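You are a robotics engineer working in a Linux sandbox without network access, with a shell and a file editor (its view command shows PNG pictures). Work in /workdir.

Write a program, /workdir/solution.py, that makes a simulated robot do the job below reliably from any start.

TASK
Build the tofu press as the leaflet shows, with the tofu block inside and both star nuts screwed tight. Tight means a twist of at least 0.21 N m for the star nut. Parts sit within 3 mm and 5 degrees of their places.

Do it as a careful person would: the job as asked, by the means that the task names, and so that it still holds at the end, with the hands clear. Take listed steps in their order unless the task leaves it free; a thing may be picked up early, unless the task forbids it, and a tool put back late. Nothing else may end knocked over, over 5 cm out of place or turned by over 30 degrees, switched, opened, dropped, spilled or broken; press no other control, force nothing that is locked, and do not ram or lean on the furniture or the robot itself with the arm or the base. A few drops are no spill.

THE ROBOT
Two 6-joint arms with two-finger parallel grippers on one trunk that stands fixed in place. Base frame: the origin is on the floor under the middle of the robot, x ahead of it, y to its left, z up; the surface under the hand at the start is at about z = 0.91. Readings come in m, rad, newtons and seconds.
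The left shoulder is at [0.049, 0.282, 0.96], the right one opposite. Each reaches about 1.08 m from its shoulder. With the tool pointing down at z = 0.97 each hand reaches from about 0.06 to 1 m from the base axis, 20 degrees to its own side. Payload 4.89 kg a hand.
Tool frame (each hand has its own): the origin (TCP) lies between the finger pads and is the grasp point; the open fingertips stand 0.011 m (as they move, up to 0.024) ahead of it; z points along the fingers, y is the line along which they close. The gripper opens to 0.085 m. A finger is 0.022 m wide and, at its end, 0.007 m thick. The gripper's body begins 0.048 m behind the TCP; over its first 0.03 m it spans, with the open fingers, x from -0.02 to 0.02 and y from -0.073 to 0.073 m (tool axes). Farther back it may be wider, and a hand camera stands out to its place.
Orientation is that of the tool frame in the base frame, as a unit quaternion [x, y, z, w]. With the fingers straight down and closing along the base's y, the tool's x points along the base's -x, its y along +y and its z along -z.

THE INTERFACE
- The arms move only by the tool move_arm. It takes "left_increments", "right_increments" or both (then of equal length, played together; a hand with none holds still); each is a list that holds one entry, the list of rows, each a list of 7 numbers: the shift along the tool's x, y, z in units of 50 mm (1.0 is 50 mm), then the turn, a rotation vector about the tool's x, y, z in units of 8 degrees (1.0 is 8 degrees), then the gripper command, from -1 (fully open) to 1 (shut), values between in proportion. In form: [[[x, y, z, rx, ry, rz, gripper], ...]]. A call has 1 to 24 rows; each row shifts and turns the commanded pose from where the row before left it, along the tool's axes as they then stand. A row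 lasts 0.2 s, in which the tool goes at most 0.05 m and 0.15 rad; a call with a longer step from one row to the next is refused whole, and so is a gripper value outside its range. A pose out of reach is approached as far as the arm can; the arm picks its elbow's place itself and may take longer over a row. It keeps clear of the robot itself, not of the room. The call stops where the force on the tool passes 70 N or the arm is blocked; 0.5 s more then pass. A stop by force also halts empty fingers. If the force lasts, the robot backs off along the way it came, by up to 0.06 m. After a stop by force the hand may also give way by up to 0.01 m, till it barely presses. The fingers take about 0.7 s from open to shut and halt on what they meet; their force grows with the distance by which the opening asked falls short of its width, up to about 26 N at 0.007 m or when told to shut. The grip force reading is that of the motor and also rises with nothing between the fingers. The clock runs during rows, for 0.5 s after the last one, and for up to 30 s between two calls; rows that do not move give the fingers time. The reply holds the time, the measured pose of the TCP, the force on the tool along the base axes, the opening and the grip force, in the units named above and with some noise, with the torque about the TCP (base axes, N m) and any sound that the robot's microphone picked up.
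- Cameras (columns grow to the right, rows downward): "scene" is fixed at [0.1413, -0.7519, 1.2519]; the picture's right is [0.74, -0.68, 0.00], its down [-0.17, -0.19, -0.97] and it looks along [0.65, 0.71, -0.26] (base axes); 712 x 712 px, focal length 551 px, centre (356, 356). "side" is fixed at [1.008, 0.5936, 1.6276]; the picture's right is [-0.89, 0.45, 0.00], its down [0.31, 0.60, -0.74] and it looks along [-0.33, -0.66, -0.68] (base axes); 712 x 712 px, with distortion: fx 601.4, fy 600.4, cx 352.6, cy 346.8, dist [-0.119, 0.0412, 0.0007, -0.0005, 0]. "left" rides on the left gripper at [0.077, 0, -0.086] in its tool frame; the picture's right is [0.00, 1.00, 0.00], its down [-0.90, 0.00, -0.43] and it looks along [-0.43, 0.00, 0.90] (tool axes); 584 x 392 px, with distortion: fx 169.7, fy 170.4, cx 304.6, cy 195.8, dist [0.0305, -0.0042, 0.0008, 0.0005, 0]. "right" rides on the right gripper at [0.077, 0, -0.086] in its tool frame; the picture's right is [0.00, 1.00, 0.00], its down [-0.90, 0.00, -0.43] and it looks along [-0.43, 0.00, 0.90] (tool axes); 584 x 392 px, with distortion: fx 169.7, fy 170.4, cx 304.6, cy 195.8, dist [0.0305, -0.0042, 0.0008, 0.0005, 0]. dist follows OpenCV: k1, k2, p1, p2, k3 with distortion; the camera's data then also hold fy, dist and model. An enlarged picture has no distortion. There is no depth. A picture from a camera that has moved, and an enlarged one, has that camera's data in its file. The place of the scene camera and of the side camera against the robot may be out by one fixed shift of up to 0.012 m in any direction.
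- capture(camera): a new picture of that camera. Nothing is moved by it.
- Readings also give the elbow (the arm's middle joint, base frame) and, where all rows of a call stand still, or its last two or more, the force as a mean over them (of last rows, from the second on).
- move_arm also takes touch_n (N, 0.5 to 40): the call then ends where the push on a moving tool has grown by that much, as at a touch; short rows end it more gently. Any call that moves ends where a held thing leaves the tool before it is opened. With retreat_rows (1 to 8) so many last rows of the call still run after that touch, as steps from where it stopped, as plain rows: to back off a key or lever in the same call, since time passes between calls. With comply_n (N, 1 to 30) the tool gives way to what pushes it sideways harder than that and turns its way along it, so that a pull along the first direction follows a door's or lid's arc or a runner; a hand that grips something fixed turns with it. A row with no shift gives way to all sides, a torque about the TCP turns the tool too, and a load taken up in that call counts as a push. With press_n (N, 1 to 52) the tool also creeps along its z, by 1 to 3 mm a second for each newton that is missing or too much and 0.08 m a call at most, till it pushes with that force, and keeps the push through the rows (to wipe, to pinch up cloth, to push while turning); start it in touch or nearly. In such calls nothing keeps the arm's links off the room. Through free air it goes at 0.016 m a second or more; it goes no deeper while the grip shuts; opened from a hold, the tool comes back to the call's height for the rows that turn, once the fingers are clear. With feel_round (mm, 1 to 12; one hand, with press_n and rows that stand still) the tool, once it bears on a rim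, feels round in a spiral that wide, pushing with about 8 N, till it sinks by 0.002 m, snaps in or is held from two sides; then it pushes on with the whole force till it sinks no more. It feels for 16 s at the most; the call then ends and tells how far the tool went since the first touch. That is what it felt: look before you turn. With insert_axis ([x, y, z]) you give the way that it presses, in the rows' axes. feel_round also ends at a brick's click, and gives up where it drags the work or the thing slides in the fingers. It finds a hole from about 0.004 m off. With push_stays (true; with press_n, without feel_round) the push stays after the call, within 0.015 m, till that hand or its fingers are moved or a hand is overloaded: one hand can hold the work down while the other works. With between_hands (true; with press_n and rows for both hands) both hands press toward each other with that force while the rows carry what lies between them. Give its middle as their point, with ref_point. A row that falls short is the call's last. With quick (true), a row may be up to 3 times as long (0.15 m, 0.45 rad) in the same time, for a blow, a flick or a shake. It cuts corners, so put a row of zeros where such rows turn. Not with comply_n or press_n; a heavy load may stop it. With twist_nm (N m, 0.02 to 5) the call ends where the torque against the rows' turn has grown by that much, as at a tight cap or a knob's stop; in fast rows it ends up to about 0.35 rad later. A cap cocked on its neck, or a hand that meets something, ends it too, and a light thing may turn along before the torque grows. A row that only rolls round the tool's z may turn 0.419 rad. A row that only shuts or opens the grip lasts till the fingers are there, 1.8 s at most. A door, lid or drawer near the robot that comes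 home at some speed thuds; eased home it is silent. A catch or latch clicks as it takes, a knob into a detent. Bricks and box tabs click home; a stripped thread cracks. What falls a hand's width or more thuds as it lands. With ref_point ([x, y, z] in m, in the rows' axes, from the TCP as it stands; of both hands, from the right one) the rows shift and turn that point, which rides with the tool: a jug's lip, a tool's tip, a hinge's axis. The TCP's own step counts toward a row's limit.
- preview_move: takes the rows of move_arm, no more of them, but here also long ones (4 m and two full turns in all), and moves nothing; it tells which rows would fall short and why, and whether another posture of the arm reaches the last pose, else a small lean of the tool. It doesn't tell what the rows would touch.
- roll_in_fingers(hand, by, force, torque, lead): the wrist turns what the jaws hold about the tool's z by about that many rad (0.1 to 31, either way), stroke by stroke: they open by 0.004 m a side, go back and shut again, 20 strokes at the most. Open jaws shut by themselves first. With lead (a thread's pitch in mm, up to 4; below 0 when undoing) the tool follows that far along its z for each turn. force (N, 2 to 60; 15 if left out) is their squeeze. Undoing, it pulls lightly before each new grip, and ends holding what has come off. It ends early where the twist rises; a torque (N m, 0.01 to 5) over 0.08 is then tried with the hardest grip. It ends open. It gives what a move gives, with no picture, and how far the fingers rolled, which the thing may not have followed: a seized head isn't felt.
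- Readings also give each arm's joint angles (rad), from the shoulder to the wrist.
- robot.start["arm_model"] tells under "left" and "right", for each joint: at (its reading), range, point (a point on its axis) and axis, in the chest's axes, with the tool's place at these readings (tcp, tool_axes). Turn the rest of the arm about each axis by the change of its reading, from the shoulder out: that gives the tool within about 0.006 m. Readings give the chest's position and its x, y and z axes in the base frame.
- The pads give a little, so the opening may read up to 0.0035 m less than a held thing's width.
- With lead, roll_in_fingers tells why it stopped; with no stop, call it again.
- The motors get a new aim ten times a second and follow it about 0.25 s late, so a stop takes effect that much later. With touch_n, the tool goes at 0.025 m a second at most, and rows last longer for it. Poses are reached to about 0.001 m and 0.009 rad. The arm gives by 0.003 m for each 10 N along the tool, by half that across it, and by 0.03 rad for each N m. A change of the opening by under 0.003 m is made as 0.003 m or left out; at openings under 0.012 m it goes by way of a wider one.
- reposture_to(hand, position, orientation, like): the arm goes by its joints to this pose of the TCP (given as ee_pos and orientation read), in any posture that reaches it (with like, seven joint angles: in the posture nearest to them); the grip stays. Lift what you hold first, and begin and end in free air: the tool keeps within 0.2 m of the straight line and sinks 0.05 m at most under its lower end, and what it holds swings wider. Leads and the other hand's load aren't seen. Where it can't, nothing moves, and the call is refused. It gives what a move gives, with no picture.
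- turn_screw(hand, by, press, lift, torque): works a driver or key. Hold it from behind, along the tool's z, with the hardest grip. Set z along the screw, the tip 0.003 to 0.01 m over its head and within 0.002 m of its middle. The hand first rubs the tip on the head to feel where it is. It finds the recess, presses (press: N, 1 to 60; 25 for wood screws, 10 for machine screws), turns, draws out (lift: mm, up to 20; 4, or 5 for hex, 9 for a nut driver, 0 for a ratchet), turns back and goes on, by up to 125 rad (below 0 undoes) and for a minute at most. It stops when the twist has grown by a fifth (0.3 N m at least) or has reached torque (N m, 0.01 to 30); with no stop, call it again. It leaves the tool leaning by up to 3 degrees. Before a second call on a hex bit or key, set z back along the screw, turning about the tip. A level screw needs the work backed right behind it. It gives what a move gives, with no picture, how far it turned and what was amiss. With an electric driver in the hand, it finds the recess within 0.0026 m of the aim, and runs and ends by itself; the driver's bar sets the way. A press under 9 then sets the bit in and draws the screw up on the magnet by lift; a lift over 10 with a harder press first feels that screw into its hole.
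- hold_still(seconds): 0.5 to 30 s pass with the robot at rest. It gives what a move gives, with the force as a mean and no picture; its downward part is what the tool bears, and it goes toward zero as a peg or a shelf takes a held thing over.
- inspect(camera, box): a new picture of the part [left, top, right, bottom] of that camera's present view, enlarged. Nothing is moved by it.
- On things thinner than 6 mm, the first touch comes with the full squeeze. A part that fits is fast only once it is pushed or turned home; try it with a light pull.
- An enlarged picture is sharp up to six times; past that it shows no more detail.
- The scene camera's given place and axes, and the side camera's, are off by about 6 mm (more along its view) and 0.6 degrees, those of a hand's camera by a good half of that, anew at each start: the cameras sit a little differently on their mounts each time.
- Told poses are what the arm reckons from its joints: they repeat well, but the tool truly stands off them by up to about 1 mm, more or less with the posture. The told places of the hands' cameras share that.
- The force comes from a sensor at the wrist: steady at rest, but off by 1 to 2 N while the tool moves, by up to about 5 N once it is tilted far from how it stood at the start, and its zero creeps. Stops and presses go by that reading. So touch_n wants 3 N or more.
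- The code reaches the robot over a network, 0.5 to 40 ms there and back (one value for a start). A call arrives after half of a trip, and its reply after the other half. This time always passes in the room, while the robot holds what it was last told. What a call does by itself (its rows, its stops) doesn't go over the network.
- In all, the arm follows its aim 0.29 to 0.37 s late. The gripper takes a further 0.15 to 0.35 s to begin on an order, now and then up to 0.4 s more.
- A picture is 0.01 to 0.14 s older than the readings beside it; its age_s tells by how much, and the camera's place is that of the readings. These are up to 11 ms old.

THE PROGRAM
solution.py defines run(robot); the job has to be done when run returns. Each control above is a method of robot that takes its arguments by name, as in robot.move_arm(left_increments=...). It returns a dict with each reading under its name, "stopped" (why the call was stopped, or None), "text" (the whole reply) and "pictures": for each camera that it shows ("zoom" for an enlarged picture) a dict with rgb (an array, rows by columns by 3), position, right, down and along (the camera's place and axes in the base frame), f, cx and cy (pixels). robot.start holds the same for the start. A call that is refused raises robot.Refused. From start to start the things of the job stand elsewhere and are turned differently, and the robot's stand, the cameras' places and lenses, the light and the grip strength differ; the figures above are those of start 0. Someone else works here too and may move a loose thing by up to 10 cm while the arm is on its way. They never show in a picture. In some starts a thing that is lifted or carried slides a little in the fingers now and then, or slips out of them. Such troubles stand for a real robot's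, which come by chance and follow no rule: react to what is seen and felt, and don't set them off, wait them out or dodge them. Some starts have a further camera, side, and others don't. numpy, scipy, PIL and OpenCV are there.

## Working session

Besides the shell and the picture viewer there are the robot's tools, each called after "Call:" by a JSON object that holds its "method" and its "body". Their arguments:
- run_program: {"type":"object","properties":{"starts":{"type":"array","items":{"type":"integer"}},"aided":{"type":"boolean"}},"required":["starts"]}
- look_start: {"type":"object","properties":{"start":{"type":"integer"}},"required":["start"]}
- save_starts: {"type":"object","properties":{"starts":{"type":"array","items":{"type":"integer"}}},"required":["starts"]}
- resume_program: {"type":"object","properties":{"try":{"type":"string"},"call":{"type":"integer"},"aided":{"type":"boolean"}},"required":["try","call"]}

Start 0 reads:
time_s: 0.0
left_ee_pos: [0.501, 0.2511, 1.2055]
left_orientation: [0.0, 1.0, 0.0, 0.0]
left_contact_force: [0.0, 0.0, 0.0]
left_wrist_torque: [0.0, 0.0, 0.0]
left_finger_gap: 0.0851
left_gripper_force: 0.0
left_joint angles: [0.079, -0.08, 0.0, 1.487, 1.408, 1.571, 0.079]
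left_elbow: [0.026, 0.416, 1.384]
right_ee_pos: [0.5215, -0.2056, 1.1935]
right_orientation: [0.0, 1.0, 0.0, 0.0]
right_contact_force: [0.0, 0.0, 0.0]
right_wrist_torque: [0.0, 0.0, 0.0]
right_finger_gap: 0.0851
right_gripper_force: 0.0
right_joint angles: [0.168, 0.005, 0.0, 1.436, 1.44, 1.571, 0.168]
right_elbow: [0.0611, -0.4131, 1.3849]
chest position: [0.0002, -0.0001, 0.9601]
chest axes: [[1.0, 0.0002, 0.0], [-0.0002, 1.0, 0.0], [0.0, 0.0, 1.0]]
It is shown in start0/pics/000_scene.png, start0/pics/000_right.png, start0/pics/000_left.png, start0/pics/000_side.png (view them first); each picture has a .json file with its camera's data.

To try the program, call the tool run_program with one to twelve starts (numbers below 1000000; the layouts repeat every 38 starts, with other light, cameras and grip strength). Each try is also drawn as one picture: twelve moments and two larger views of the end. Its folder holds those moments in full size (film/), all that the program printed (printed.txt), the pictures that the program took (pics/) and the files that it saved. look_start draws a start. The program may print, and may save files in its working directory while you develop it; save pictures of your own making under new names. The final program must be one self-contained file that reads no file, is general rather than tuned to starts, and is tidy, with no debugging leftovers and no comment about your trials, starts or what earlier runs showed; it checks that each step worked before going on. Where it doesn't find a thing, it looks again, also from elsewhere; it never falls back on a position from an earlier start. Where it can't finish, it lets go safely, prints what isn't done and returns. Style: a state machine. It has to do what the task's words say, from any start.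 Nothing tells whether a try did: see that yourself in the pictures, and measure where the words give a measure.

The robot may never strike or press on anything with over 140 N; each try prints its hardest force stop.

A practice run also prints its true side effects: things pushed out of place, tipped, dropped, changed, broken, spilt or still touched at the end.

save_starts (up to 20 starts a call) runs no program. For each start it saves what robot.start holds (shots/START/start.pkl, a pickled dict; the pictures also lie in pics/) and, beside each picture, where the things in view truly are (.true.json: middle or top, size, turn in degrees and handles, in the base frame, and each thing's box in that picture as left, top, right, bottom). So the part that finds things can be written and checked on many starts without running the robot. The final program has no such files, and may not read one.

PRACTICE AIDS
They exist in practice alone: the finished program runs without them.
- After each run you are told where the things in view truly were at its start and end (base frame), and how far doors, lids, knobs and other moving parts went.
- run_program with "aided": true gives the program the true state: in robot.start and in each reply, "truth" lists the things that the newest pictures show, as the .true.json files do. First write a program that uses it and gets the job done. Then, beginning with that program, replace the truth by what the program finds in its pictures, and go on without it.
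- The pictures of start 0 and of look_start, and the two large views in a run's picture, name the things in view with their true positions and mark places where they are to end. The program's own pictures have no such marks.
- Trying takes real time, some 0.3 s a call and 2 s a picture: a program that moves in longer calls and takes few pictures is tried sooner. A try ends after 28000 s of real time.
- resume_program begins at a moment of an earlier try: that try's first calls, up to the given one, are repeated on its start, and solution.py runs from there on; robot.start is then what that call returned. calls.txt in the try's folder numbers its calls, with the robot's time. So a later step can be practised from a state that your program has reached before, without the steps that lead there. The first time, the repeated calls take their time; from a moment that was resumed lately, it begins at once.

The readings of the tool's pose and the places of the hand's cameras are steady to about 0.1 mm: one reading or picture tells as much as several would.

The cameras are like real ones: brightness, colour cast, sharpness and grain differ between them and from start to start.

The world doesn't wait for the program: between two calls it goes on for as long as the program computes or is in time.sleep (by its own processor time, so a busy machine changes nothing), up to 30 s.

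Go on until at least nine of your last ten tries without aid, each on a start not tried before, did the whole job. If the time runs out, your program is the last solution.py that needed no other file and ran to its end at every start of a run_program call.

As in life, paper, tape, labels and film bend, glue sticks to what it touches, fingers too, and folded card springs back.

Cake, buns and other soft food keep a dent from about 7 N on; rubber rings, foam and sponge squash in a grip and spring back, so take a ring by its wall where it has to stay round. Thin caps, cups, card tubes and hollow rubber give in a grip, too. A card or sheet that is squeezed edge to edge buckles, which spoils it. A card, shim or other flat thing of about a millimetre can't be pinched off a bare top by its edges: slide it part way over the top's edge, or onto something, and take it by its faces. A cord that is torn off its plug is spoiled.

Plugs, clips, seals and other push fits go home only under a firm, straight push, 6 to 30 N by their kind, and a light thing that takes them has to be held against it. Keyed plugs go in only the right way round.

```bash
cd /workdir && ls -laR . | head -60 && nproc && free -g && python3 -c "import numpy, scipy, cv2, PIL; print(numpy.__version__, scipy.__version__, cv2.__version__, PIL.__version__)"; for f in start0/pics/*.json; do echo $f; cat $f; echo; done
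```

```text
.:
total 16
drwxr-xr-x  4 agent agent 4096 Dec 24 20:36 .
drwxr-xr-x 22 root  root  4096 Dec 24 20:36 ..
drwxr-xr-x  2 agent agent 4096 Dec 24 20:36 pics
drwxr-xr-x  3 agent agent 4096 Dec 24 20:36 start0

./pics:
total 8
drwxr-xr-x 2 agent agent 4096 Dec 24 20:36 .
drwxr-xr-x 4 agent agent 4096 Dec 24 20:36 ..

./start0:
total 12
drwxr-xr-x 3 agent agent 4096 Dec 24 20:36 .
drwxr-xr-x 4 agent agent 4096 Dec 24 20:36 ..
drwxr-xr-x 2 agent agent 4096 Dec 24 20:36 pics

./start0/pics:
total 2044
drwxr-xr-x 2 agent agent   4096 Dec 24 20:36 .
drwxr-xr-x 3 agent agent   4096 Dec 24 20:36 ..
-rw-r--r-- 1 agent agent    271 Jan  1  1970 000_left.json
-rw-r--r-- 1 agent agent 364500 Jan  1  1970 000_left.png
-rw-r--r-- 1 agent agent    274 Jan  1  1970 000_right.json
-rw-r--r-- 1 agent agent 342737 Jan  1  1970 000_right.png
-rw-r--r-- 1 agent agent    198 Jan  1  1970 000_scene.json
-rw-r--r-- 1 agent agent 629050 Jan  1  1970 000_scene.png
-rw-r--r-- 1 agent agent    271 Jan  1  1970 000_side.json
-rw-r--r-- 1 agent agent 726784 Jan  1  1970 000_side.png
2
               total        used        free      shared  buff/cache   available
Mem:               3           0           3           0           0           3
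Swap:              0           0           0
2.3.5 1.16.1 4.12.0 12.3.0
start0/pics/000_left.json
{"position": [0.4248, 0.251, 1.2909], "right": [-0.0007, 1.0, 0.0007], "down": [0.9021, 0.0003, 0.4316], "along": [0.4316, 0.0009, -0.9021], "f": 169.7, "cx": 304.6, "cy": 195.8, "fy": 170.4, "dist": [0.0305, -0.0042, 0.0008, 0.0005, 0], "model": "radial", "age_s": 0.05}
start0/pics/000_right.json
{"position": [0.4451, -0.2054, 1.2799], "right": [-0.0007, 1.0, 0.0009], "down": [0.9023, 0.0003, 0.4312], "along": [0.4312, 0.0011, -0.9023], "f": 169.7, "cx": 304.6, "cy": 195.8, "fy": 170.4, "dist": [0.0305, -0.0042, 0.0008, 0.0005, 0], "model": "radial", "age_s": 0.044}
start0/pics/000_scene.json
{"position": [0.1413, -0.7519, 1.2519], "right": [0.7364, -0.6766, 0.0], "down": [-0.1748, -0.1903, -0.966], "along": [0.6536, 0.7114, -0.2584], "f": 551.4, "cx": 356.0, "cy": 356.0, "age_s": 0.047}
start0/pics/000_side.json
{"position": [1.008, 0.5936, 1.6276], "right": [-0.892, 0.452, 0.0], "down": [0.3055, 0.603, -0.7369], "along": [-0.3331, -0.6574, -0.676], "f": 601.4, "cx": 352.6, "cy": 346.8, "fy": 600.4, "dist": [-0.119, 0.0412, 0.0007, -0.0005, 0], "model": "radial", "age_s": 0.046}
```

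View /workdir/start0/pics/000_scene.png

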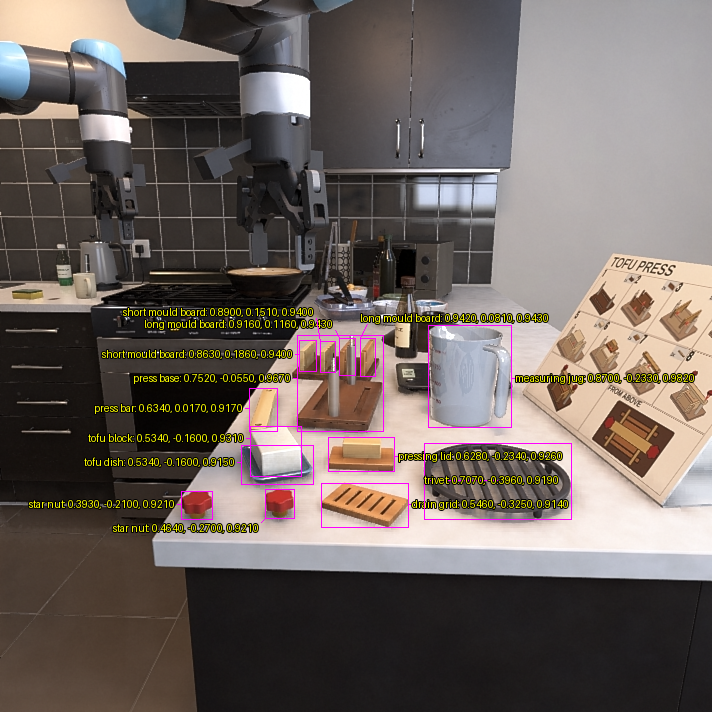

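View /workdir/start0/pics/000_side.png

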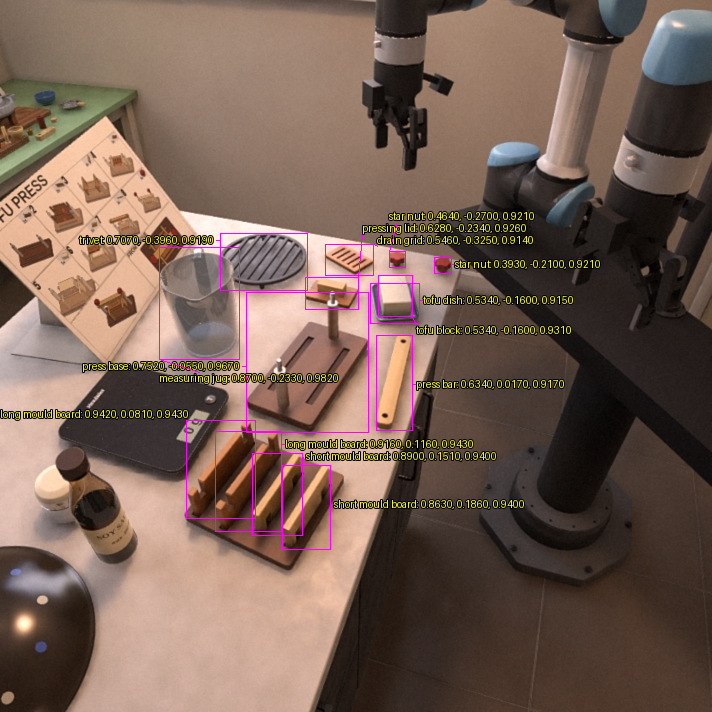

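View /workdir/start0/pics/000_left.png

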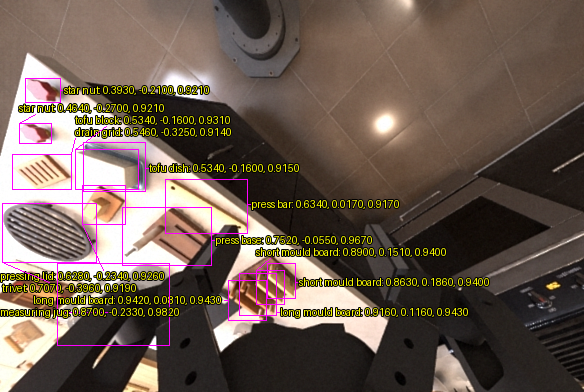

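View /workdir/start0/pics/000_right.png

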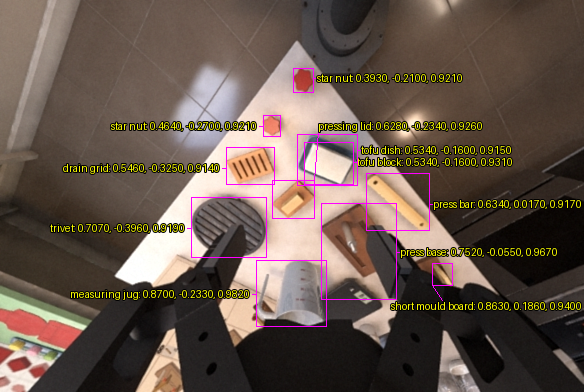

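Call:
{"method": "save_starts", "body": {"starts": [0,1,2,3,4,5,6,7,8,9,10,11,12,13,14,15,16,17,18,19]}}

```text
shots/0: start.pkl, pics/000_scene.true.json, pics/000_right.true.json, pics/000_left.true.json, pics/000_side.true.json
shots/1: start.pkl, pics/000_scene.true.json, pics/000_right.true.json, pics/000_left.true.json, pics/000_side.true.json
shots/2: start.pkl, pics/000_scene.true.json, pics/000_right.true.json, pics/000_left.true.json, pics/000_side.true.json
shots/3: start.pkl, pics/000_scene.true.json, pics/000_right.true.json, pics/000_left.true.json, pics/000_side.true.json
shots/4: start.pkl, pics/000_scene.true.json, pics/000_right.true.json, pics/000_left.true.json, pics/000_side.true.json
shots/5: start.pkl, pics/000_scene.true.json, pics/000_right.true.json, pics/000_left.true.json, pics/000_side.true.json
shots/6: start.pkl, pics/000_scene.true.json, pics/000_right.true.json, pics/000_left.true.json, pics/000_side.true.json
shots/7: start.pkl, pics/000_scene.true.json, pics/000_right.true.json, pics/000_left.true.json, pics/000_side.true.json
shots/8: start.pkl, pics/000_scene.true.json, pics/000_right.true.json, pics/000_left.true.json, pics/000_side.true.json
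shots/9: start.pkl, pics/000_scene.true.json, pics/000_right.true.json, pics/000_left.true.json, pics/000_side.true.json
shots/10: start.pkl, pics/000_scene.true.json, pics/000_right.true.json, pics/000_left.true.json, pics/000_side.true.json
shots/11: start.pkl, pics/000_scene.true.json, pics/000_right.true.json, pics/000_left.true.json, pics/000_side.true.json
shots/12: start.pkl, pics/000_scene.true.json, pics/000_right.true.json, pics/000_left.true.json, pics/000_side.true.json
shots/13: start.pkl, pics/000_scene.true.json, pics/000_right.true.json, pics/000_left.true.json, pics/000_side.true.json
shots/14: start.pkl, pics/000_scene.true.json, pics/000_right.true.json, pics/000_left.true.json, pics/000_side.true.json
shots/15: start.pkl, pics/000_scene.true.json, pics/000_right.true.json, pics/000_left.true.json, pics/000_side.true.json
shots/16: start.pkl, pics/000_scene.true.json, pics/000_right.true.json, pics/000_left.true.json, pics/000_side.true.json
shots/17: start.pkl, pics/000_scene.true.json, pics/000_right.true.json, pics/000_left.true.json, pics/000_side.true.json
shots/18: start.pkl, pics/000_scene.true.json, pics/000_right.true.json, pics/000_left.true.json, pics/000_side.true.json
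shots/19: start.pkl, pics/000_scene.true.json, pics/000_right.true.json, pics/000_left.true.json, pics/000_side.true.json
```

```bash
cd /workdir && ls -R shots/0 shots/1 && cat shots/0/pics/000_scene.true.json && python3 -c "
import pickle
s=pickle.load(open('shots/0/start.pkl','rb'))
for k,v in s.items():
    if k=='pictures':
        for c,p in v.items(): print(c,{a:(b.shape if hasattr(b,'shape') else b) for a,b in p.items()})
    else: print(k,repr(v))
"
```

```text
shots/0:
pics
start.pkl

shots/0/pics:
000_left.json
000_left.png
000_left.true.json
000_right.json
000_right.png
000_right.true.json
000_scene.json
000_scene.png
000_scene.true.json
000_side.json
000_side.png
000_side.true.json

shots/1:
pics
start.pkl

shots/1/pics:
000_left.json
000_left.png
000_left.true.json
000_right.json
000_right.png
000_right.true.json
000_scene.json
000_scene.png
000_scene.true.json
000_side.json
000_side.png
000_side.true.json
{"time_s": 0.0, "things": [{"name": "press base", "centre": [0.752, -0.055, 0.967], "size": [0.212, 0.116, 0.114], "yaw": -142.0, "tilt": 0, "foot_top_z": [0.91, 1.024], "box": [297, 335, 383, 431]}, {"name": "long mould board", "centre": [0.916, 0.116, 0.943], "size": [0.136, 0.01, 0.056], "yaw": -143.0, "tilt": 0, "foot_top_z": [0.915, 0.971], "box": [339, 338, 355, 375]}, {"name": "short mould board", "centre": [0.863, 0.186, 0.94], "size": [0.104, 0.01, 0.05], "yaw": -143.0, "tilt": 0, "foot_top_z": [0.915, 0.965], "box": [299, 340, 316, 371]}, {"name": "long mould board", "centre": [0.942, 0.081, 0.943], "size": [0.136, 0.01, 0.056], "yaw": -143.0, "tilt": 0, "foot_top_z": [0.915, 0.971], "box": [360, 338, 375, 376]}, {"name": "short mould board", "centre": [0.89, 0.151, 0.94], "size": [0.104, 0.01, 0.05], "yaw": -143.0, "tilt": 0, "foot_top_z": [0.915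, 0.965], "box": [320, 341, 335, 372]}, {"name": "drain grid", "centre": [0.546, -0.325, 0.914], "size": [0.088, 0.055, 0.009], "yaw": -71.0, "tilt": 0, "foot_top_z": [0.91, 0.919], "box": [321, 483, 408, 527]}, {"name": "tofu block", "centre": [0.534, -0.16, 0.931], "size": [0.084, 0.052, 0.033], "yaw": -112.0, "tilt": 0, "foot_top_z": [0.915, 0.948], "box": [250, 426, 301, 476]}, {"name": "pressing lid", "centre": [0.628, -0.234, 0.926], "size": [0.088, 0.055, 0.031], "yaw": 133.0, "tilt": 0, "foot_top_z": [0.91, 0.941], "box": [328, 437, 394, 471]}, {"name": "press bar", "centre": [0.634, 0.017, 0.917], "size": [0.204, 0.026, 0.014], "yaw": -130.0, "tilt": 0, "foot_top_z": [0.91, 0.924], "box": [249, 388, 277, 431]}, {"name": "star nut", "centre": [0.464, -0.27, 0.921], "size": [0.03, 0.034, 0.023], "yaw": -90.0, "tilt": 0, "foot_top_z": [0.91, 0.933], "box": [265, 489, 294, 518]}, {"name": "star nut", "centre": [0.393, -0.21, 0.921], "size": [0.03, 0.034, 0.023], "yaw": 48.0, "tilt": 0, "foot_top_z": [0.91, 0.933], "box": [181, 491, 212, 519]}, {"name": "tofu dish", "centre": [0.534, -0.16, 0.915], "size": [0.112, 0.08, 0.01], "yaw": -112.0, "tilt": 0, "foot_top_z": [0.91, 0.92], "box": [241, 445, 313, 484]}, {"name": "trivet", "centre": [0.707, -0.396, 0.919], "size": [0.18, 0.18, 0.018], "yaw": -135.0, "tilt": 0, "foot_top_z": [0.91, 0.928], "box": [424, 443, 571, 519]}, {"name": "measuring jug", "centre": [0.87, -0.233, 0.982], "size": [0.173, 0.12, 0.145], "yaw": -105.0, "tilt": 0, "foot_top_z": [0.91, 1.055], "handles": [[0.849, -0.311, 0.99]], "box": [428, 325, 511, 427]}]}stopped None
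text 'time_s: 0.0\nleft_ee_pos: [0.501, 0.2511, 1.2055]\nleft_orientation: [0.0, 1.0, 0.0, 0.0]\nleft_contact_force: [0.0, 0.0, 0.0]\nleft_wrist_torque: [0.0, 0.0, 0.0]\nleft_finger_gap: 0.0851\nleft_gripper_force: 0.0\nleft_joint angles: [0.079, -0.08, 0.0, 1.487, 1.408, 1.571, 0.079]\nleft_elbow: [0.026, 0.416, 1.384]\nright_ee_pos: [0.5215, -0.2056, 1.1935]\nright_orientation: [0.0, 1.0, 0.0, 0.0]\nright_contact_force: [0.0, 0.0, 0.0]\nright_wrist_torque: [0.0, 0.0, 0.0]\nright_finger_gap: 0.0851\nright_gripper_force: 0.0\nright_joint angles: [0.168, 0.005, 0.0, 1.436, 1.44, 1.571, 0.168]\nright_elbow: [0.0611, -0.4131, 1.3849]\nchest position: [0.0002, -0.0001, 0.9601]\nchest axes: [[1.0, 0.0002, 0.0], [-0.0002, 1.0, 0.0], [0.0, 0.0, 1.0]]'
time_s 0.0
left_ee_pos [0.501, 0.2511, 1.2055]
left_orientation [0.0, 1.0, 0.0, 0.0]
left_contact_force [0.0, 0.0, 0.0]
left_wrist_torque [0.0, 0.0, 0.0]
left_finger_gap 0.0851
left_gripper_force 0.0
left_joint angles [0.079, -0.08, 0.0, 1.487, 1.408, 1.571, 0.079]
left_elbow [0.026, 0.416, 1.384]
right_ee_pos [0.5215, -0.2056, 1.1935]
right_orientation [0.0, 1.0, 0.0, 0.0]
right_contact_force [0.0, 0.0, 0.0]
right_wrist_torque [0.0, 0.0, 0.0]
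right_finger_gap 0.0851
right_gripper_force 0.0
right_joint angles [0.168, 0.005, 0.0, 1.436, 1.44, 1.571, 0.168]
right_elbow [0.0611, -0.4131, 1.3849]
chest position [0.0002, -0.0001, 0.9601]
chest axes [[1.0, 0.0002, 0.0], [-0.0002, 1.0, 0.0], [0.0, 0.0, 1.0]]
scene {'position': (3,), 'right': (3,), 'down': (3,), 'along': (3,), 'f': 551.4, 'cx': 356.0, 'cy': 356.0, 'age_s': 0.047, 'rgb': (712, 712, 3)}
right {'position': (3,), 'right': (3,), 'down': (3,), 'along': (3,), 'f': 169.7, 'cx': 304.6, 'cy': 195.8, 'fy': 170.4, 'dist': (5,), 'model': 'radial', 'age_s': 0.044, 'rgb': (392, 584, 3)}
left {'position': (3,), 'right': (3,), 'down': (3,), 'along': (3,), 'f': 169.7, 'cx': 304.6, 'cy': 195.8, 'fy': 170.4, 'dist': (5,), 'model': 'radial', 'age_s': 0.05, 'rgb': (392, 584, 3)}
side {'position': (3,), 'right': (3,), 'down': (3,), 'along': (3,), 'f': 601.4, 'cx': 352.6, 'cy': 346.8, 'fy': 600.4, 'dist': (5,), 'model': 'radial', 'age_s': 0.046, 'rgb': (712, 712, 3)}
arm_model {'left': {'at': [0.07784, -0.07994, 0.0, 1.48772, 1.40778, 1.57027, 0.07784], 'range': [[-2.96706, 2.96706], [-1.65806, 1.95477], [0.0, 0.0], [0.03491, 2.86234], [-1.15192, 4.76475], [-2.96706, 2.96706], [-3.05433, 3.05433]], 'point': [[0.06, 0.42, 0.0], [0.0493, 0.2824, 0.0], [0.0493, 0.2824, 0.0], [0.0256, 0.4157, 0.4236], [0.4112, 0.3856, 0.4873], [0.4014, 0.259, 0.4873], [0.5011, 0.2511, 0.3873]], 'axis': [[0.0, 0.0, -1.0], [0.0778, 0.997, 0.0], [0.0, 0.0, 0.0], [0.0778, 0.997, 0.0], [-0.0778, -0.997, 0.0], [0.997, -0.0778, 0.0001], [0.0, 0.0005, 1.0]], 'slides': [False, False, False, False, False, False, False], 'tcp': [0.5011, 0.2511, 0.2452], 'tool_axes': [[-1.0, 0.0001, 0.0], [0.0001, 1.0, -0.0005], [0.0, -0.0005, -1.0]]}, 'right': {'at': [0.16825, 0.00489, 0.0, 1.43606, 1.44025, 1.57097, 0.1679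], 'range': [[-2.96706, 2.96706], [-1.65806, 1.95477], [0.0, 0.0], [0.03491, 2.86234], [-1.15192, 4.76475], [-2.96706, 2.96706], [-3.05433, 3.05433]], 'point': [[0.06, -0.42, 0.0], [0.0369, -0.284, 0.0], [0.0369, -0.284, 0.0], [0.0608, -0.4128, 0.425], [0.4441, -0.3477, 0.4758], [0.4228, -0.2224, 0.4758], [0.5213, -0.2057, 0.3757]], 'axis': [[0.0, 0.0, 1.0], [-0.1675, 0.9859, 0.0], [0.0, 0.0, 0.0], [-0.1675, 0.9859, 0.0], [0.1675, -0.9859, 0.0], [-0.9859, -0.1675, 0.0006], [-0.0006, -0.0002, -1.0]], 'slides': [False, False, False, False, False, False, False], 'tcp': [0.5212, -0.2057, 0.2337], 'tool_axes': [[-1.0, -0.0004, 0.0006], [-0.0004, 1.0, -0.0002], [-0.0006, -0.0002, -1.0]]}}
```

Call:
{"method": "save_starts", "body": {"starts": [20,21,22,23,24,25,26,27,28,29,30,31,32,33,34,35,36,37]}}

```text
shots/20: start.pkl, pics/000_scene.true.json, pics/000_right.true.json, pics/000_left.true.json, pics/000_side.true.json
shots/21: start.pkl, pics/000_scene.true.json, pics/000_right.true.json, pics/000_left.true.json, pics/000_side.true.json
shots/22: start.pkl, pics/000_scene.true.json, pics/000_right.true.json, pics/000_left.true.json, pics/000_side.true.json
shots/23: start.pkl, pics/000_scene.true.json, pics/000_right.true.json, pics/000_left.true.json, pics/000_side.true.json
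shots/24: start.pkl, pics/000_scene.true.json, pics/000_right.true.json, pics/000_left.true.json, pics/000_side.true.json
shots/25: start.pkl, pics/000_scene.true.json, pics/000_right.true.json, pics/000_left.true.json, pics/000_side.true.json
shots/26: start.pkl, pics/000_scene.true.json, pics/000_right.true.json, pics/000_left.true.json, pics/000_side.true.json
shots/27: start.pkl, pics/000_scene.true.json, pics/000_right.true.json, pics/000_left.true.json, pics/000_side.true.json
shots/28: start.pkl, pics/000_scene.true.json, pics/000_right.true.json, pics/000_left.true.json, pics/000_side.true.json
shots/29: start.pkl, pics/000_scene.true.json, pics/000_right.true.json, pics/000_left.true.json, pics/000_side.true.json
shots/30: start.pkl, pics/000_scene.true.json, pics/000_right.true.json, pics/000_left.true.json, pics/000_side.true.json
shots/31: start.pkl, pics/000_scene.true.json, pics/000_right.true.json, pics/000_left.true.json, pics/000_side.true.json
shots/32: start.pkl, pics/000_scene.true.json, pics/000_right.true.json, pics/000_left.true.json, pics/000_side.true.json
shots/33: start.pkl, pics/000_scene.true.json, pics/000_right.true.json, pics/000_left.true.json, pics/000_side.true.json
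shots/34: start.pkl, pics/000_scene.true.json, pics/000_right.true.json, pics/000_left.true.json, pics/000_side.true.json
shots/35: start.pkl, pics/000_scene.true.json, pics/000_right.true.json, pics/000_left.true.json, pics/000_side.true.json
shots/36: start.pkl, pics/000_scene.true.json, pics/000_right.true.json, pics/000_left.true.json, pics/000_side.true.json
shots/37: start.pkl, pics/000_scene.true.json, pics/000_right.true.json, pics/000_left.true.json, pics/000_side.true.json
```

```bash
cd /workdir && mkdir -p dev viz && cat > dev/common.py <<'EOF'
import json, pickle, glob, numpy as np, cv2
def load(i):
    return pickle.load(open(f'/workdir/shots/{i}/start.pkl','rb'))
def truth(i):
    out={}
    for f in glob.glob(f'/workdir/shots/{i}/pics/*.true.json'):
        for t in json.load(open(f))['things']:
            out[(t['name'],tuple(t['centre']))]=t
    return list(out.values())
def save(name,rgb):
    cv2.imwrite('/workdir/viz/'+name, np.ascontiguousarray(rgb[...,::-1]))
EOF
cat > dev/m1.py <<'EOF'
from common import *
for i in range(38):
    s=load(i)
    print('==',i,list(s['pictures']),s['left_ee_pos'],s['right_ee_pos'],s['chest position'], np.round(s['pictures']['scene']['position'],2))
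    for t in sorted(truth(i),key=lambda t:t['name']):
        if i<4 or t['name'] in('press base',):
            print('   ',t['name'],t['centre'],t['size'],t['yaw'],t['tilt'],t['foot_top_z'])
for k in range(0,38,6):
    ims=[]
    for i in range(k,k+6):
        if i<38:
            im=load(i)['pictures']['scene']['rgb'].copy()
            im=cv2.resize(im,(640,640))
            cv2.putText(im,str(i),(10,30),0,1,(255,255,0),2)
        else: im=np.zeros((640,640,3),np.uint8)
        ims.append(im)
    save(f'scene{k}.png',np.vstack([np.hstack(ims[:3]),np.hstack(ims[3:])]))
EOF
cd dev && python3 m1.py
```

```text
== 0 ['scene', 'right', 'left', 'side'] [0.501, 0.2511, 1.2055] [0.5215, -0.2056, 1.1935] [0.0002, -0.0001, 0.9601] [ 0.14 -0.75  1.25]
    drain grid [0.546, -0.325, 0.914] [0.088, 0.055, 0.009] -71.0 0 [0.91, 0.919]
    long mould board [0.916, 0.116, 0.943] [0.136, 0.01, 0.056] -143.0 0 [0.915, 0.971]
    long mould board [0.942, 0.081, 0.943] [0.136, 0.01, 0.056] -143.0 0 [0.915, 0.971]
    measuring jug [0.87, -0.233, 0.982] [0.173, 0.12, 0.145] -105.0 0 [0.91, 1.055]
    press bar [0.634, 0.017, 0.917] [0.204, 0.026, 0.014] -130.0 0 [0.91, 0.924]
    press base [0.752, -0.055, 0.967] [0.212, 0.116, 0.114] -142.0 0 [0.91, 1.024]
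    pressing lid [0.628, -0.234, 0.926] [0.088, 0.055, 0.031] 133.0 0 [0.91, 0.941]
    short mould board [0.863, 0.186, 0.94] [0.104, 0.01, 0.05] -143.0 0 [0.915, 0.965]
    short mould board [0.89, 0.151, 0.94] [0.104, 0.01, 0.05] -143.0 0 [0.915, 0.965]
    star nut [0.464, -0.27, 0.921] [0.03, 0.034, 0.023] -90.0 0 [0.91, 0.933]
    star nut [0.393, -0.21, 0.921] [0.03, 0.034, 0.023] 48.0 0 [0.91, 0.933]
    tofu block [0.534, -0.16, 0.931] [0.084, 0.052, 0.033] -112.0 0 [0.915, 0.948]
    tofu dish [0.534, -0.16, 0.915] [0.112, 0.08, 0.01] -112.0 0 [0.91, 0.92]
    trivet [0.707, -0.396, 0.919] [0.18, 0.18, 0.018] -135.0 0 [0.91, 0.928]
== 1 ['scene', 'right', 'left', 'side'] [0.4856, 0.28, 1.1825] [0.4609, -0.1116, 1.2143] [-0.0001, -0.0, 0.9599] [0.91 1.21 1.36]
    board rack [0.836, 0.235, 0.916] [0.154, 0.164, 0.013] -153.0 0 [0.91, 0.923]
    drain grid [0.436, -0.17, 0.914] [0.088, 0.055, 0.009] -174.0 0 [0.91, 0.919]
    long mould board [0.846, 0.215, 0.943] [0.136, 0.01, 0.056] -153.0 0 [0.915, 0.971]
    long mould board [0.865, 0.176, 0.943] [0.136, 0.01, 0.056] -153.0 0 [0.915, 0.971]
    measuring jug [0.834, -0.127, 0.982] [0.173, 0.12, 0.145] -105.0 0 [0.91, 1.055]
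    press bar [0.603, 0.106, 0.917] [0.204, 0.026, 0.014] -134.0 0 [0.91, 0.924]
    press base [0.69, 0.046, 0.967] [0.212, 0.116, 0.114] -140.0 0 [0.91, 1.024]
    pressing lid [0.606, -0.131, 0.926] [0.088, 0.055, 0.031] 58.0 0 [0.91, 0.941]
    short mould board [0.806, 0.294, 0.94] [0.104, 0.01, 0.05] -153.0 0 [0.915, 0.965]
    short mould board [0.826, 0.254, 0.94] [0.104, 0.01, 0.05] -153.0 0 [0.915, 0.965]
    star nut [0.367, -0.106, 0.921] [0.03, 0.034, 0.023] 61.0 0 [0.91, 0.933]
    star nut [0.549, -0.207, 0.921] [0.03, 0.034, 0.023] -153.0 0 [0.91, 0.933]
    tofu block [0.489, -0.037, 0.931] [0.084, 0.052, 0.033] -120.0 0 [0.915, 0.948]
    tofu dish [0.489, -0.037, 0.915] [0.112, 0.08, 0.01] -120.0 0 [0.91, 0.92]
    trivet [0.672, -0.29, 0.919] [0.18, 0.18, 0.018] -135.0 0 [0.91, 0.928]
== 2 ['scene', 'right', 'left', 'side'] [0.5613, 0.3775, 1.2062] [0.5427, -0.143, 1.1582] [-0.0, 0.0001, 0.96] [0.74 0.91 1.29]
    board rack [0.852, 0.256, 0.916] [0.154, 0.164, 0.013] -148.0 0 [0.91, 0.923]
    drain grid [0.485, -0.206, 0.914] [0.088, 0.055, 0.009] -126.0 0 [0.91, 0.919]
    long mould board [0.863, 0.237, 0.943] [0.136, 0.01, 0.056] -148.0 0 [0.915, 0.971]
    long mould board [0.886, 0.2, 0.943] [0.136, 0.01, 0.056] -148.0 0 [0.915, 0.971]
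    measuring jug [0.834, -0.127, 0.982] [0.173, 0.12, 0.145] -105.0 0 [0.91, 1.055]
    press bar [0.657, 0.151, 0.917] [0.204, 0.026, 0.014] -132.0 0 [0.91, 0.924]
    press base [0.72, 0.055, 0.967] [0.212, 0.116, 0.114] -138.0 0 [0.91, 1.024]
    pressing lid [0.607, -0.126, 0.926] [0.088, 0.055, 0.031] -56.0 0 [0.91, 0.941]
    short mould board [0.817, 0.312, 0.94] [0.104, 0.01, 0.05] -148.0 0 [0.915, 0.965]
    short mould board [0.84, 0.275, 0.94] [0.104, 0.01, 0.05] -148.0 0 [0.915, 0.965]
    star nut [0.428, -0.152, 0.921] [0.03, 0.034, 0.023] 153.0 0 [0.91, 0.933]
    star nut [0.517, -0.266, 0.921] [0.03, 0.034, 0.023] 136.0 0 [0.91, 0.933]
    tofu block [0.516, -0.049, 0.931] [0.084, 0.052, 0.033] -132.0 0 [0.915, 0.948]
    tofu dish [0.516, -0.049, 0.915] [0.112, 0.08, 0.01] -132.0 0 [0.91, 0.92]
    trivet [0.672, -0.29, 0.919] [0.18, 0.18, 0.018] -135.0 0 [0.91, 0.928]
== 3 ['scene', 'right', 'left', 'side'] [0.3712, 0.1155, 1.2521] [0.4445, -0.1653, 1.2245] [-0.0, -0.0001, 0.9601] [1.19 0.61 1.45]
    drain grid [0.593, -0.305, 0.914] [0.088, 0.055, 0.009] -148.0 0 [0.91, 0.919]
    long mould board [0.921, 0.121, 0.943] [0.136, 0.01, 0.056] -134.0 0 [0.915, 0.971]
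    long mould board [0.953, 0.09, 0.943] [0.136, 0.01, 0.056] -134.0 0 [0.915, 0.971]
    press bar [0.669, 0.016, 0.917] [0.204, 0.026, 0.014] -135.0 0 [0.91, 0.924]
    press base [0.757, -0.072, 0.967] [0.212, 0.116, 0.114] -139.0 0 [0.91, 1.024]
    pressing lid [0.662, -0.209, 0.926] [0.088, 0.055, 0.031] 126.0 0 [0.91, 0.941]
    short mould board [0.857, 0.181, 0.94] [0.104, 0.01, 0.05] -134.0 0 [0.915, 0.965]
    short mould board [0.889, 0.151, 0.94] [0.104, 0.01, 0.05] -134.0 0 [0.915, 0.965]
    star nut [0.454, -0.263, 0.921] [0.03, 0.034, 0.023] 106.0 0 [0.91, 0.933]
    star nut [0.507, -0.236, 0.921] [0.03, 0.034, 0.023] 134.0 0 [0.91, 0.933]
    tofu block [0.534, -0.131, 0.931] [0.084, 0.052, 0.033] -135.0 0 [0.915, 0.948]
    tofu dish [0.534, -0.131, 0.915] [0.112, 0.08, 0.01] -135.0 0 [0.91, 0.92]
== 4 ['scene', 'right', 'left', 'side'] [0.5781, 0.3316, 1.1726] [0.4535, -0.1378, 1.1904] [-0.0001, 0.0, 0.9601] [0.85 1.21 1.5 ]
    press base [0.789, 0.041, 0.967] [0.212, 0.116, 0.114] -145.0 0 [0.91, 1.024]
== 5 ['scene', 'right', 'left', 'side'] [0.561, 0.4467, 1.1577] [0.3822, -0.0672, 1.2225] [-0.0001, 0.0, 0.9601] [-0.14 -0.23  1.27]
    press base [0.746, 0.095, 0.967] [0.212, 0.116, 0.114] -147.0 0 [0.91, 1.024]
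== 6 ['scene', 'right', 'left', 'side'] [0.472, 0.3023, 1.2548] [0.377, -0.0905, 1.264] [0.0001, -0.0002, 0.9599] [-0.18 -0.09  1.4 ]
    press base [0.723, 0.045, 0.967] [0.212, 0.116, 0.114] -134.0 0 [0.91, 1.024]
== 7 ['scene', 'right', 'left', 'side'] [0.4542, 0.3285, 1.2221] [0.4665, -0.0849, 1.1918] [0.0, -0.0001, 0.9601] [1.22 0.73 1.38]
    press base [0.707, 0.06, 0.967] [0.212, 0.116, 0.114] -136.0 0 [0.91, 1.024]
== 8 ['scene', 'right', 'left', 'side'] [0.4769, 0.2954, 1.1795] [0.4633, -0.0968, 1.2032] [-0.0, -0.0002, 0.96] [1.05 0.89 1.27]
    press base [0.797, 0.036, 0.967] [0.212, 0.116, 0.114] -134.0 0 [0.91, 1.024]
== 9 ['scene', 'right', 'left', 'side'] [0.4774, 0.2943, 1.2211] [0.4576, -0.1244, 1.216] [0.0, -0.0, 0.9602] [-0.26 -0.14  1.3 ]
    press base [0.625, 0.039, 0.967] [0.212, 0.116, 0.114] -134.0 0 [0.91, 1.024]
== 10 ['scene', 'right', 'left', 'side'] [0.4749, 0.297, 1.2308] [0.4616, -0.1091, 1.1841] [-0.0, -0.0, 0.9603] [0.98 0.83 1.39]
    press base [0.737, 0.009, 0.967] [0.212, 0.116, 0.114] -133.0 0 [0.91, 1.024]
== 11 ['scene', 'right', 'left', 'side'] [0.5405, 0.377, 1.221] [0.4678, -0.0775, 1.1612] [-0.0, -0.0, 0.96] [1.12 1.09 1.59]
    press base [0.665, 0.074, 0.967] [0.212, 0.116, 0.114] -142.0 0 [0.91, 1.024]
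== 12 ['scene', 'right', 'left', 'side'] [0.4614, 0.3179, 1.2397] [0.471, -0.0559, 1.1786] [-0.0001, -0.0, 0.9602] [-0.13 -0.19  1.26]
    press base [0.716, 0.088, 0.967] [0.212, 0.116, 0.114] 44.0 0 [0.91, 1.024]
== 13 ['scene', 'right', 'left', 'side'] [0.4503, 0.3335, 1.1801] [0.3776, -0.0893, 1.2555] [-0.0001, -0.0001, 0.9599] [0.81 1.29 1.47]
    press base [0.713, 0.085, 0.967] [0.212, 0.116, 0.114] -136.0 0 [0.91, 1.024]
== 14 ['scene', 'right', 'left', 'side'] [0.438, 0.1824, 1.2361] [0.4426, -0.1694, 1.2388] [0.0002, -0.0001, 0.96] [1.3  1.07 1.39]
    press base [0.772, -0.039, 0.967] [0.212, 0.116, 0.114] -127.0 0 [0.91, 1.024]
== 15 ['scene', 'right', 'left', 'side'] [0.374, 0.1038, 1.2398] [0.575, -0.3452, 1.1806] [0.0001, 0.0001, 0.9602] [-0.03 -0.57  1.23]
    press base [0.777, -0.095, 0.967] [0.212, 0.116, 0.114] -138.0 0 [0.91, 1.024]
== 16 ['scene', 'right', 'left', 'side'] [0.5093, 0.2357, 1.2232] [0.4358, -0.1861, 1.252] [0.0001, -0.0, 0.9601] [1.14 1.08 1.45]
    press base [0.668, -0.013, 0.967] [0.212, 0.116, 0.114] -134.0 0 [0.91, 1.024]
== 17 ['scene', 'right', 'left', 'side'] [0.5286, 0.1869, 1.1565] [0.4729, -0.3009, 1.2338] [0.0, -0.0001, 0.9601] [1.15 0.65 1.31]
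    press base [0.725, -0.089, 0.967] [0.212, 0.116, 0.114] -128.0 0 [0.91, 1.024]
== 18 ['scene', 'right', 'left', 'side'] [0.5447, 0.3384, 1.1844] [0.5259, -0.1943, 1.1782] [-0.0, 0.0001, 0.9599] [0.94 1.25 1.39]
    press base [0.767, 0.056, 0.967] [0.212, 0.116, 0.114] -132.0 0 [0.91, 1.024]
== 19 ['scene', 'right', 'left', 'side'] [0.466, 0.3118, 1.2452] [0.4639, -0.099, 1.2066] [-0.0, 0.0001, 0.96] [1.15 0.81 1.45]
    press base [0.745, 0.145, 0.967] [0.212, 0.116, 0.114] -146.0 0 [0.91, 1.024]
== 20 ['scene', 'right', 'left', 'side'] [0.5311, 0.1787, 1.1881] [0.5154, -0.2187, 1.1944] [0.0, -0.0002, 0.96] [-0.33 -0.73  1.33]
    press base [0.759, -0.047, 0.967] [0.212, 0.116, 0.114] -132.0 0 [0.91, 1.024]
== 21 ['scene', 'right', 'left', 'side'] [0.5303, 0.3921, 1.2024] [0.4596, -0.1168, 1.199] [0.0, 0.0, 0.9601] [0.96 0.89 1.39]
    press base [0.808, 0.113, 0.967] [0.212, 0.116, 0.114] -133.0 0 [0.91, 1.024]
== 22 ['scene', 'right', 'left', 'side'] [0.4995, 0.254, 1.2351] [0.3798, -0.078, 1.2263] [0.0001, -0.0001, 0.96] [0.97 0.79 1.26]
    press base [0.641, 0.021, 0.967] [0.212, 0.116, 0.114] -139.0 0 [0.91, 1.024]
== 23 ['scene', 'right', 'left', 'side'] [0.4854, 0.2805, 1.2501] [0.4702, -0.0606, 1.1564] [0.0, -0.0, 0.9601] [0.9  0.89 1.32]
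    press base [0.668, 0.086, 0.967] [0.212, 0.116, 0.114] -141.0 0 [0.91, 1.024]
== 24 ['scene', 'right', 'left', 'side'] [0.4809, 0.2885, 1.1935] [0.4473, -0.1572, 1.2507] [-0.0001, 0.0, 0.9599] [1.11 0.71 1.36]
    press base [0.738, 0.036, 0.967] [0.212, 0.116, 0.114] -135.0 0 [0.91, 1.024]
== 25 ['scene', 'right', 'left', 'side'] [0.5033, 0.2475, 1.2364] [0.3744, -0.1016, 1.2602] [-0.0002, 0.0001, 0.96] [0.7  0.9  1.35]
    press base [0.647, 0.053, 0.967] [0.212, 0.116, 0.114] -141.0 0 [0.91, 1.024]
== 26 ['scene', 'right', 'left', 'side'] [0.4891, 0.2725, 1.2243] [0.46, -0.1133, 1.1736] [-0.0, -0.0001, 0.96] [0.71 1.19 1.54]
    press base [0.74, 0.013, 0.967] [0.212, 0.116, 0.114] -138.0 0 [0.91, 1.024]
== 27 ['scene', 'right', 'left', 'side'] [0.4219, 0.2173, 1.2502] [0.5147, -0.2219, 1.2056] [-0.0001, 0.0, 0.9601] [0.84 0.81 1.44]
    press base [0.673, 0.019, 0.967] [0.212, 0.116, 0.114] -139.0 0 [0.91, 1.024]
== 28 ['scene', 'right', 'left', 'side'] [0.5539, 0.381, 1.1861] [0.4719, -0.0507, 1.1602] [0.0002, -0.0, 0.96] [1.02 0.98 1.31]
    press base [0.752, 0.156, 0.967] [0.212, 0.116, 0.114] -141.0 0 [0.91, 1.024]
== 29 ['scene', 'right', 'left', 'side'] [0.5141, 0.4141, 1.1819] [0.3797, -0.08, 1.2284] [-0.0001, -0.0, 0.9598] [1.14 0.86 1.29]
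    press base [0.722, 0.091, 0.967] [0.212, 0.116, 0.114] -134.0 0 [0.91, 1.024]
== 30 ['scene', 'right', 'left', 'side'] [0.4495, 0.1503, 1.225] [0.4836, -0.2825, 1.1823] [-0.0001, 0.0, 0.96] [0.71 0.8  1.3 ]
    press base [0.705, -0.107, 0.967] [0.212, 0.116, 0.114] -130.0 0 [0.91, 1.024]
== 31 ['scene', 'right', 'left', 'side'] [0.5418, 0.256, 1.2047] [0.4465, -0.1601, 1.2092] [-0.0001, 0.0, 0.9599] [0.58 0.83 1.34]
    press base [0.636, -0.051, 0.967] [0.212, 0.116, 0.114] -134.0 0 [0.91, 1.024]
== 32 ['scene', 'right', 'left', 'side'] [0.4817, 0.2864, 1.2026] [0.3775, -0.0886, 1.2324] [0.0, 0.0, 0.9598] [0.77 0.91 1.22]
    press base [0.713, 0.048, 0.967] [0.212, 0.116, 0.114] -135.0 0 [0.91, 1.024]
== 33 ['scene', 'right', 'left', 'side'] [0.425, 0.2103, 1.2615] [0.5076, -0.2386, 1.1956] [-0.0, 0.0, 0.96] [1.04 0.64 1.46]
    press base [0.608, -0.014, 0.967] [0.212, 0.116, 0.114] 46.0 0 [0.91, 1.024]
== 34 ['scene', 'right', 'left', 'side'] [0.3887, 0.591, 1.18] [0.4664, -0.3101, 1.2096] [-0.0002, -0.0002, 0.96] [0.58 1.01 1.38]
    press base [0.701, -0.093, 0.967] [0.212, 0.116, 0.114] -133.0 0 [0.91, 1.024]
== 35 ['scene', 'right', 'left', 'side'] [0.4476, 0.3374, 1.2375] [0.4534, -0.1403, 1.1967] [0.0, -0.0001, 0.9599] [-0.12 -0.15  1.43]
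    press base [0.745, 0.088, 0.967] [0.212, 0.116, 0.114] -131.0 0 [0.91, 1.024]
== 36 ['scene', 'right', 'left', 'side'] [0.4624, 0.316, 1.2619] [0.3758, -0.0968, 1.2282] [0.0, -0.0001, 0.9601] [1.31 1.08 1.49]
    press base [0.769, 0.062, 0.967] [0.212, 0.116, 0.114] -134.0 0 [0.91, 1.024]
== 37 ['scene', 'right', 'left', 'side'] [0.5294, 0.1862, 1.1616] [0.4446, -0.1655, 1.2095] [-0.0, -0.0002, 0.9601] [1.23 1.   1.5 ]
    press base [0.748, -0.075, 0.967] [0.212, 0.116, 0.114] -132.0 0 [0.91, 1.024]
```

View /workdir/viz/scene0.png

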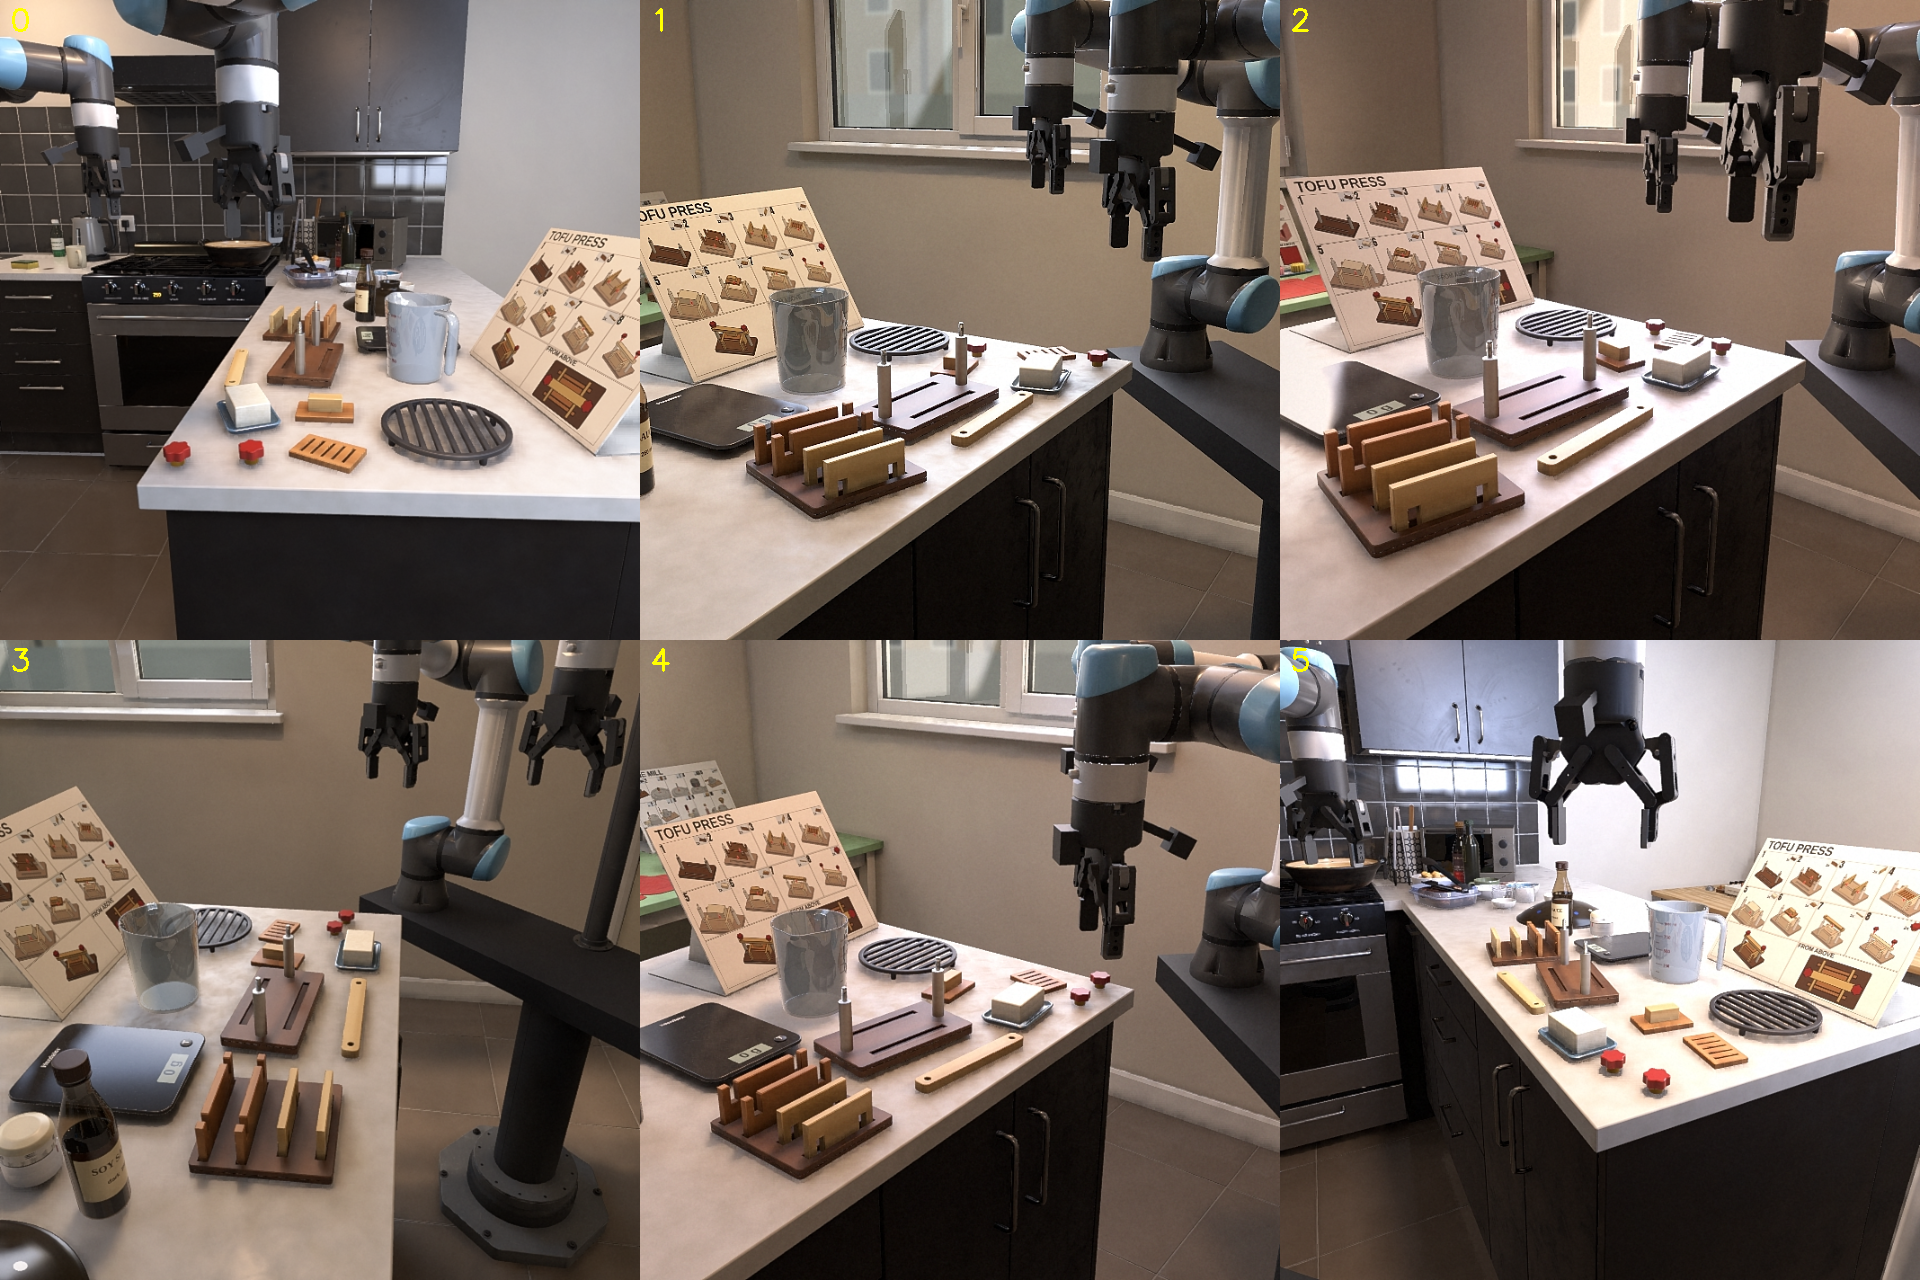

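```bash
cd /workdir && cat > solution.py <<'EOF'
import numpy as np
def run(robot):
    print([m for m in dir(robot) if not m.startswith('_')])
    for cam,box in [('scene',[520,240,712,520]),('scene',[590,250,712,372]),('scene',[540,310,680,450]),('scene',[570,370,700,500]),('scene',[280,320,400,440]),('scene',[230,410,420,540]),
                    ('side',[170,410,350,590]),('side',[240,280,420,460]),('side',[300,220,460,340]),('side',[0,110,200,370])]:
        r=robot.inspect(camera=cam,box=box)
        print(r['text'])
        print({k:(v.shape if hasattr(v,'shape') and v.ndim>1 else v) for k,v in r['pictures']['zoom'].items()})
EOF
```

```text
(no output)
```

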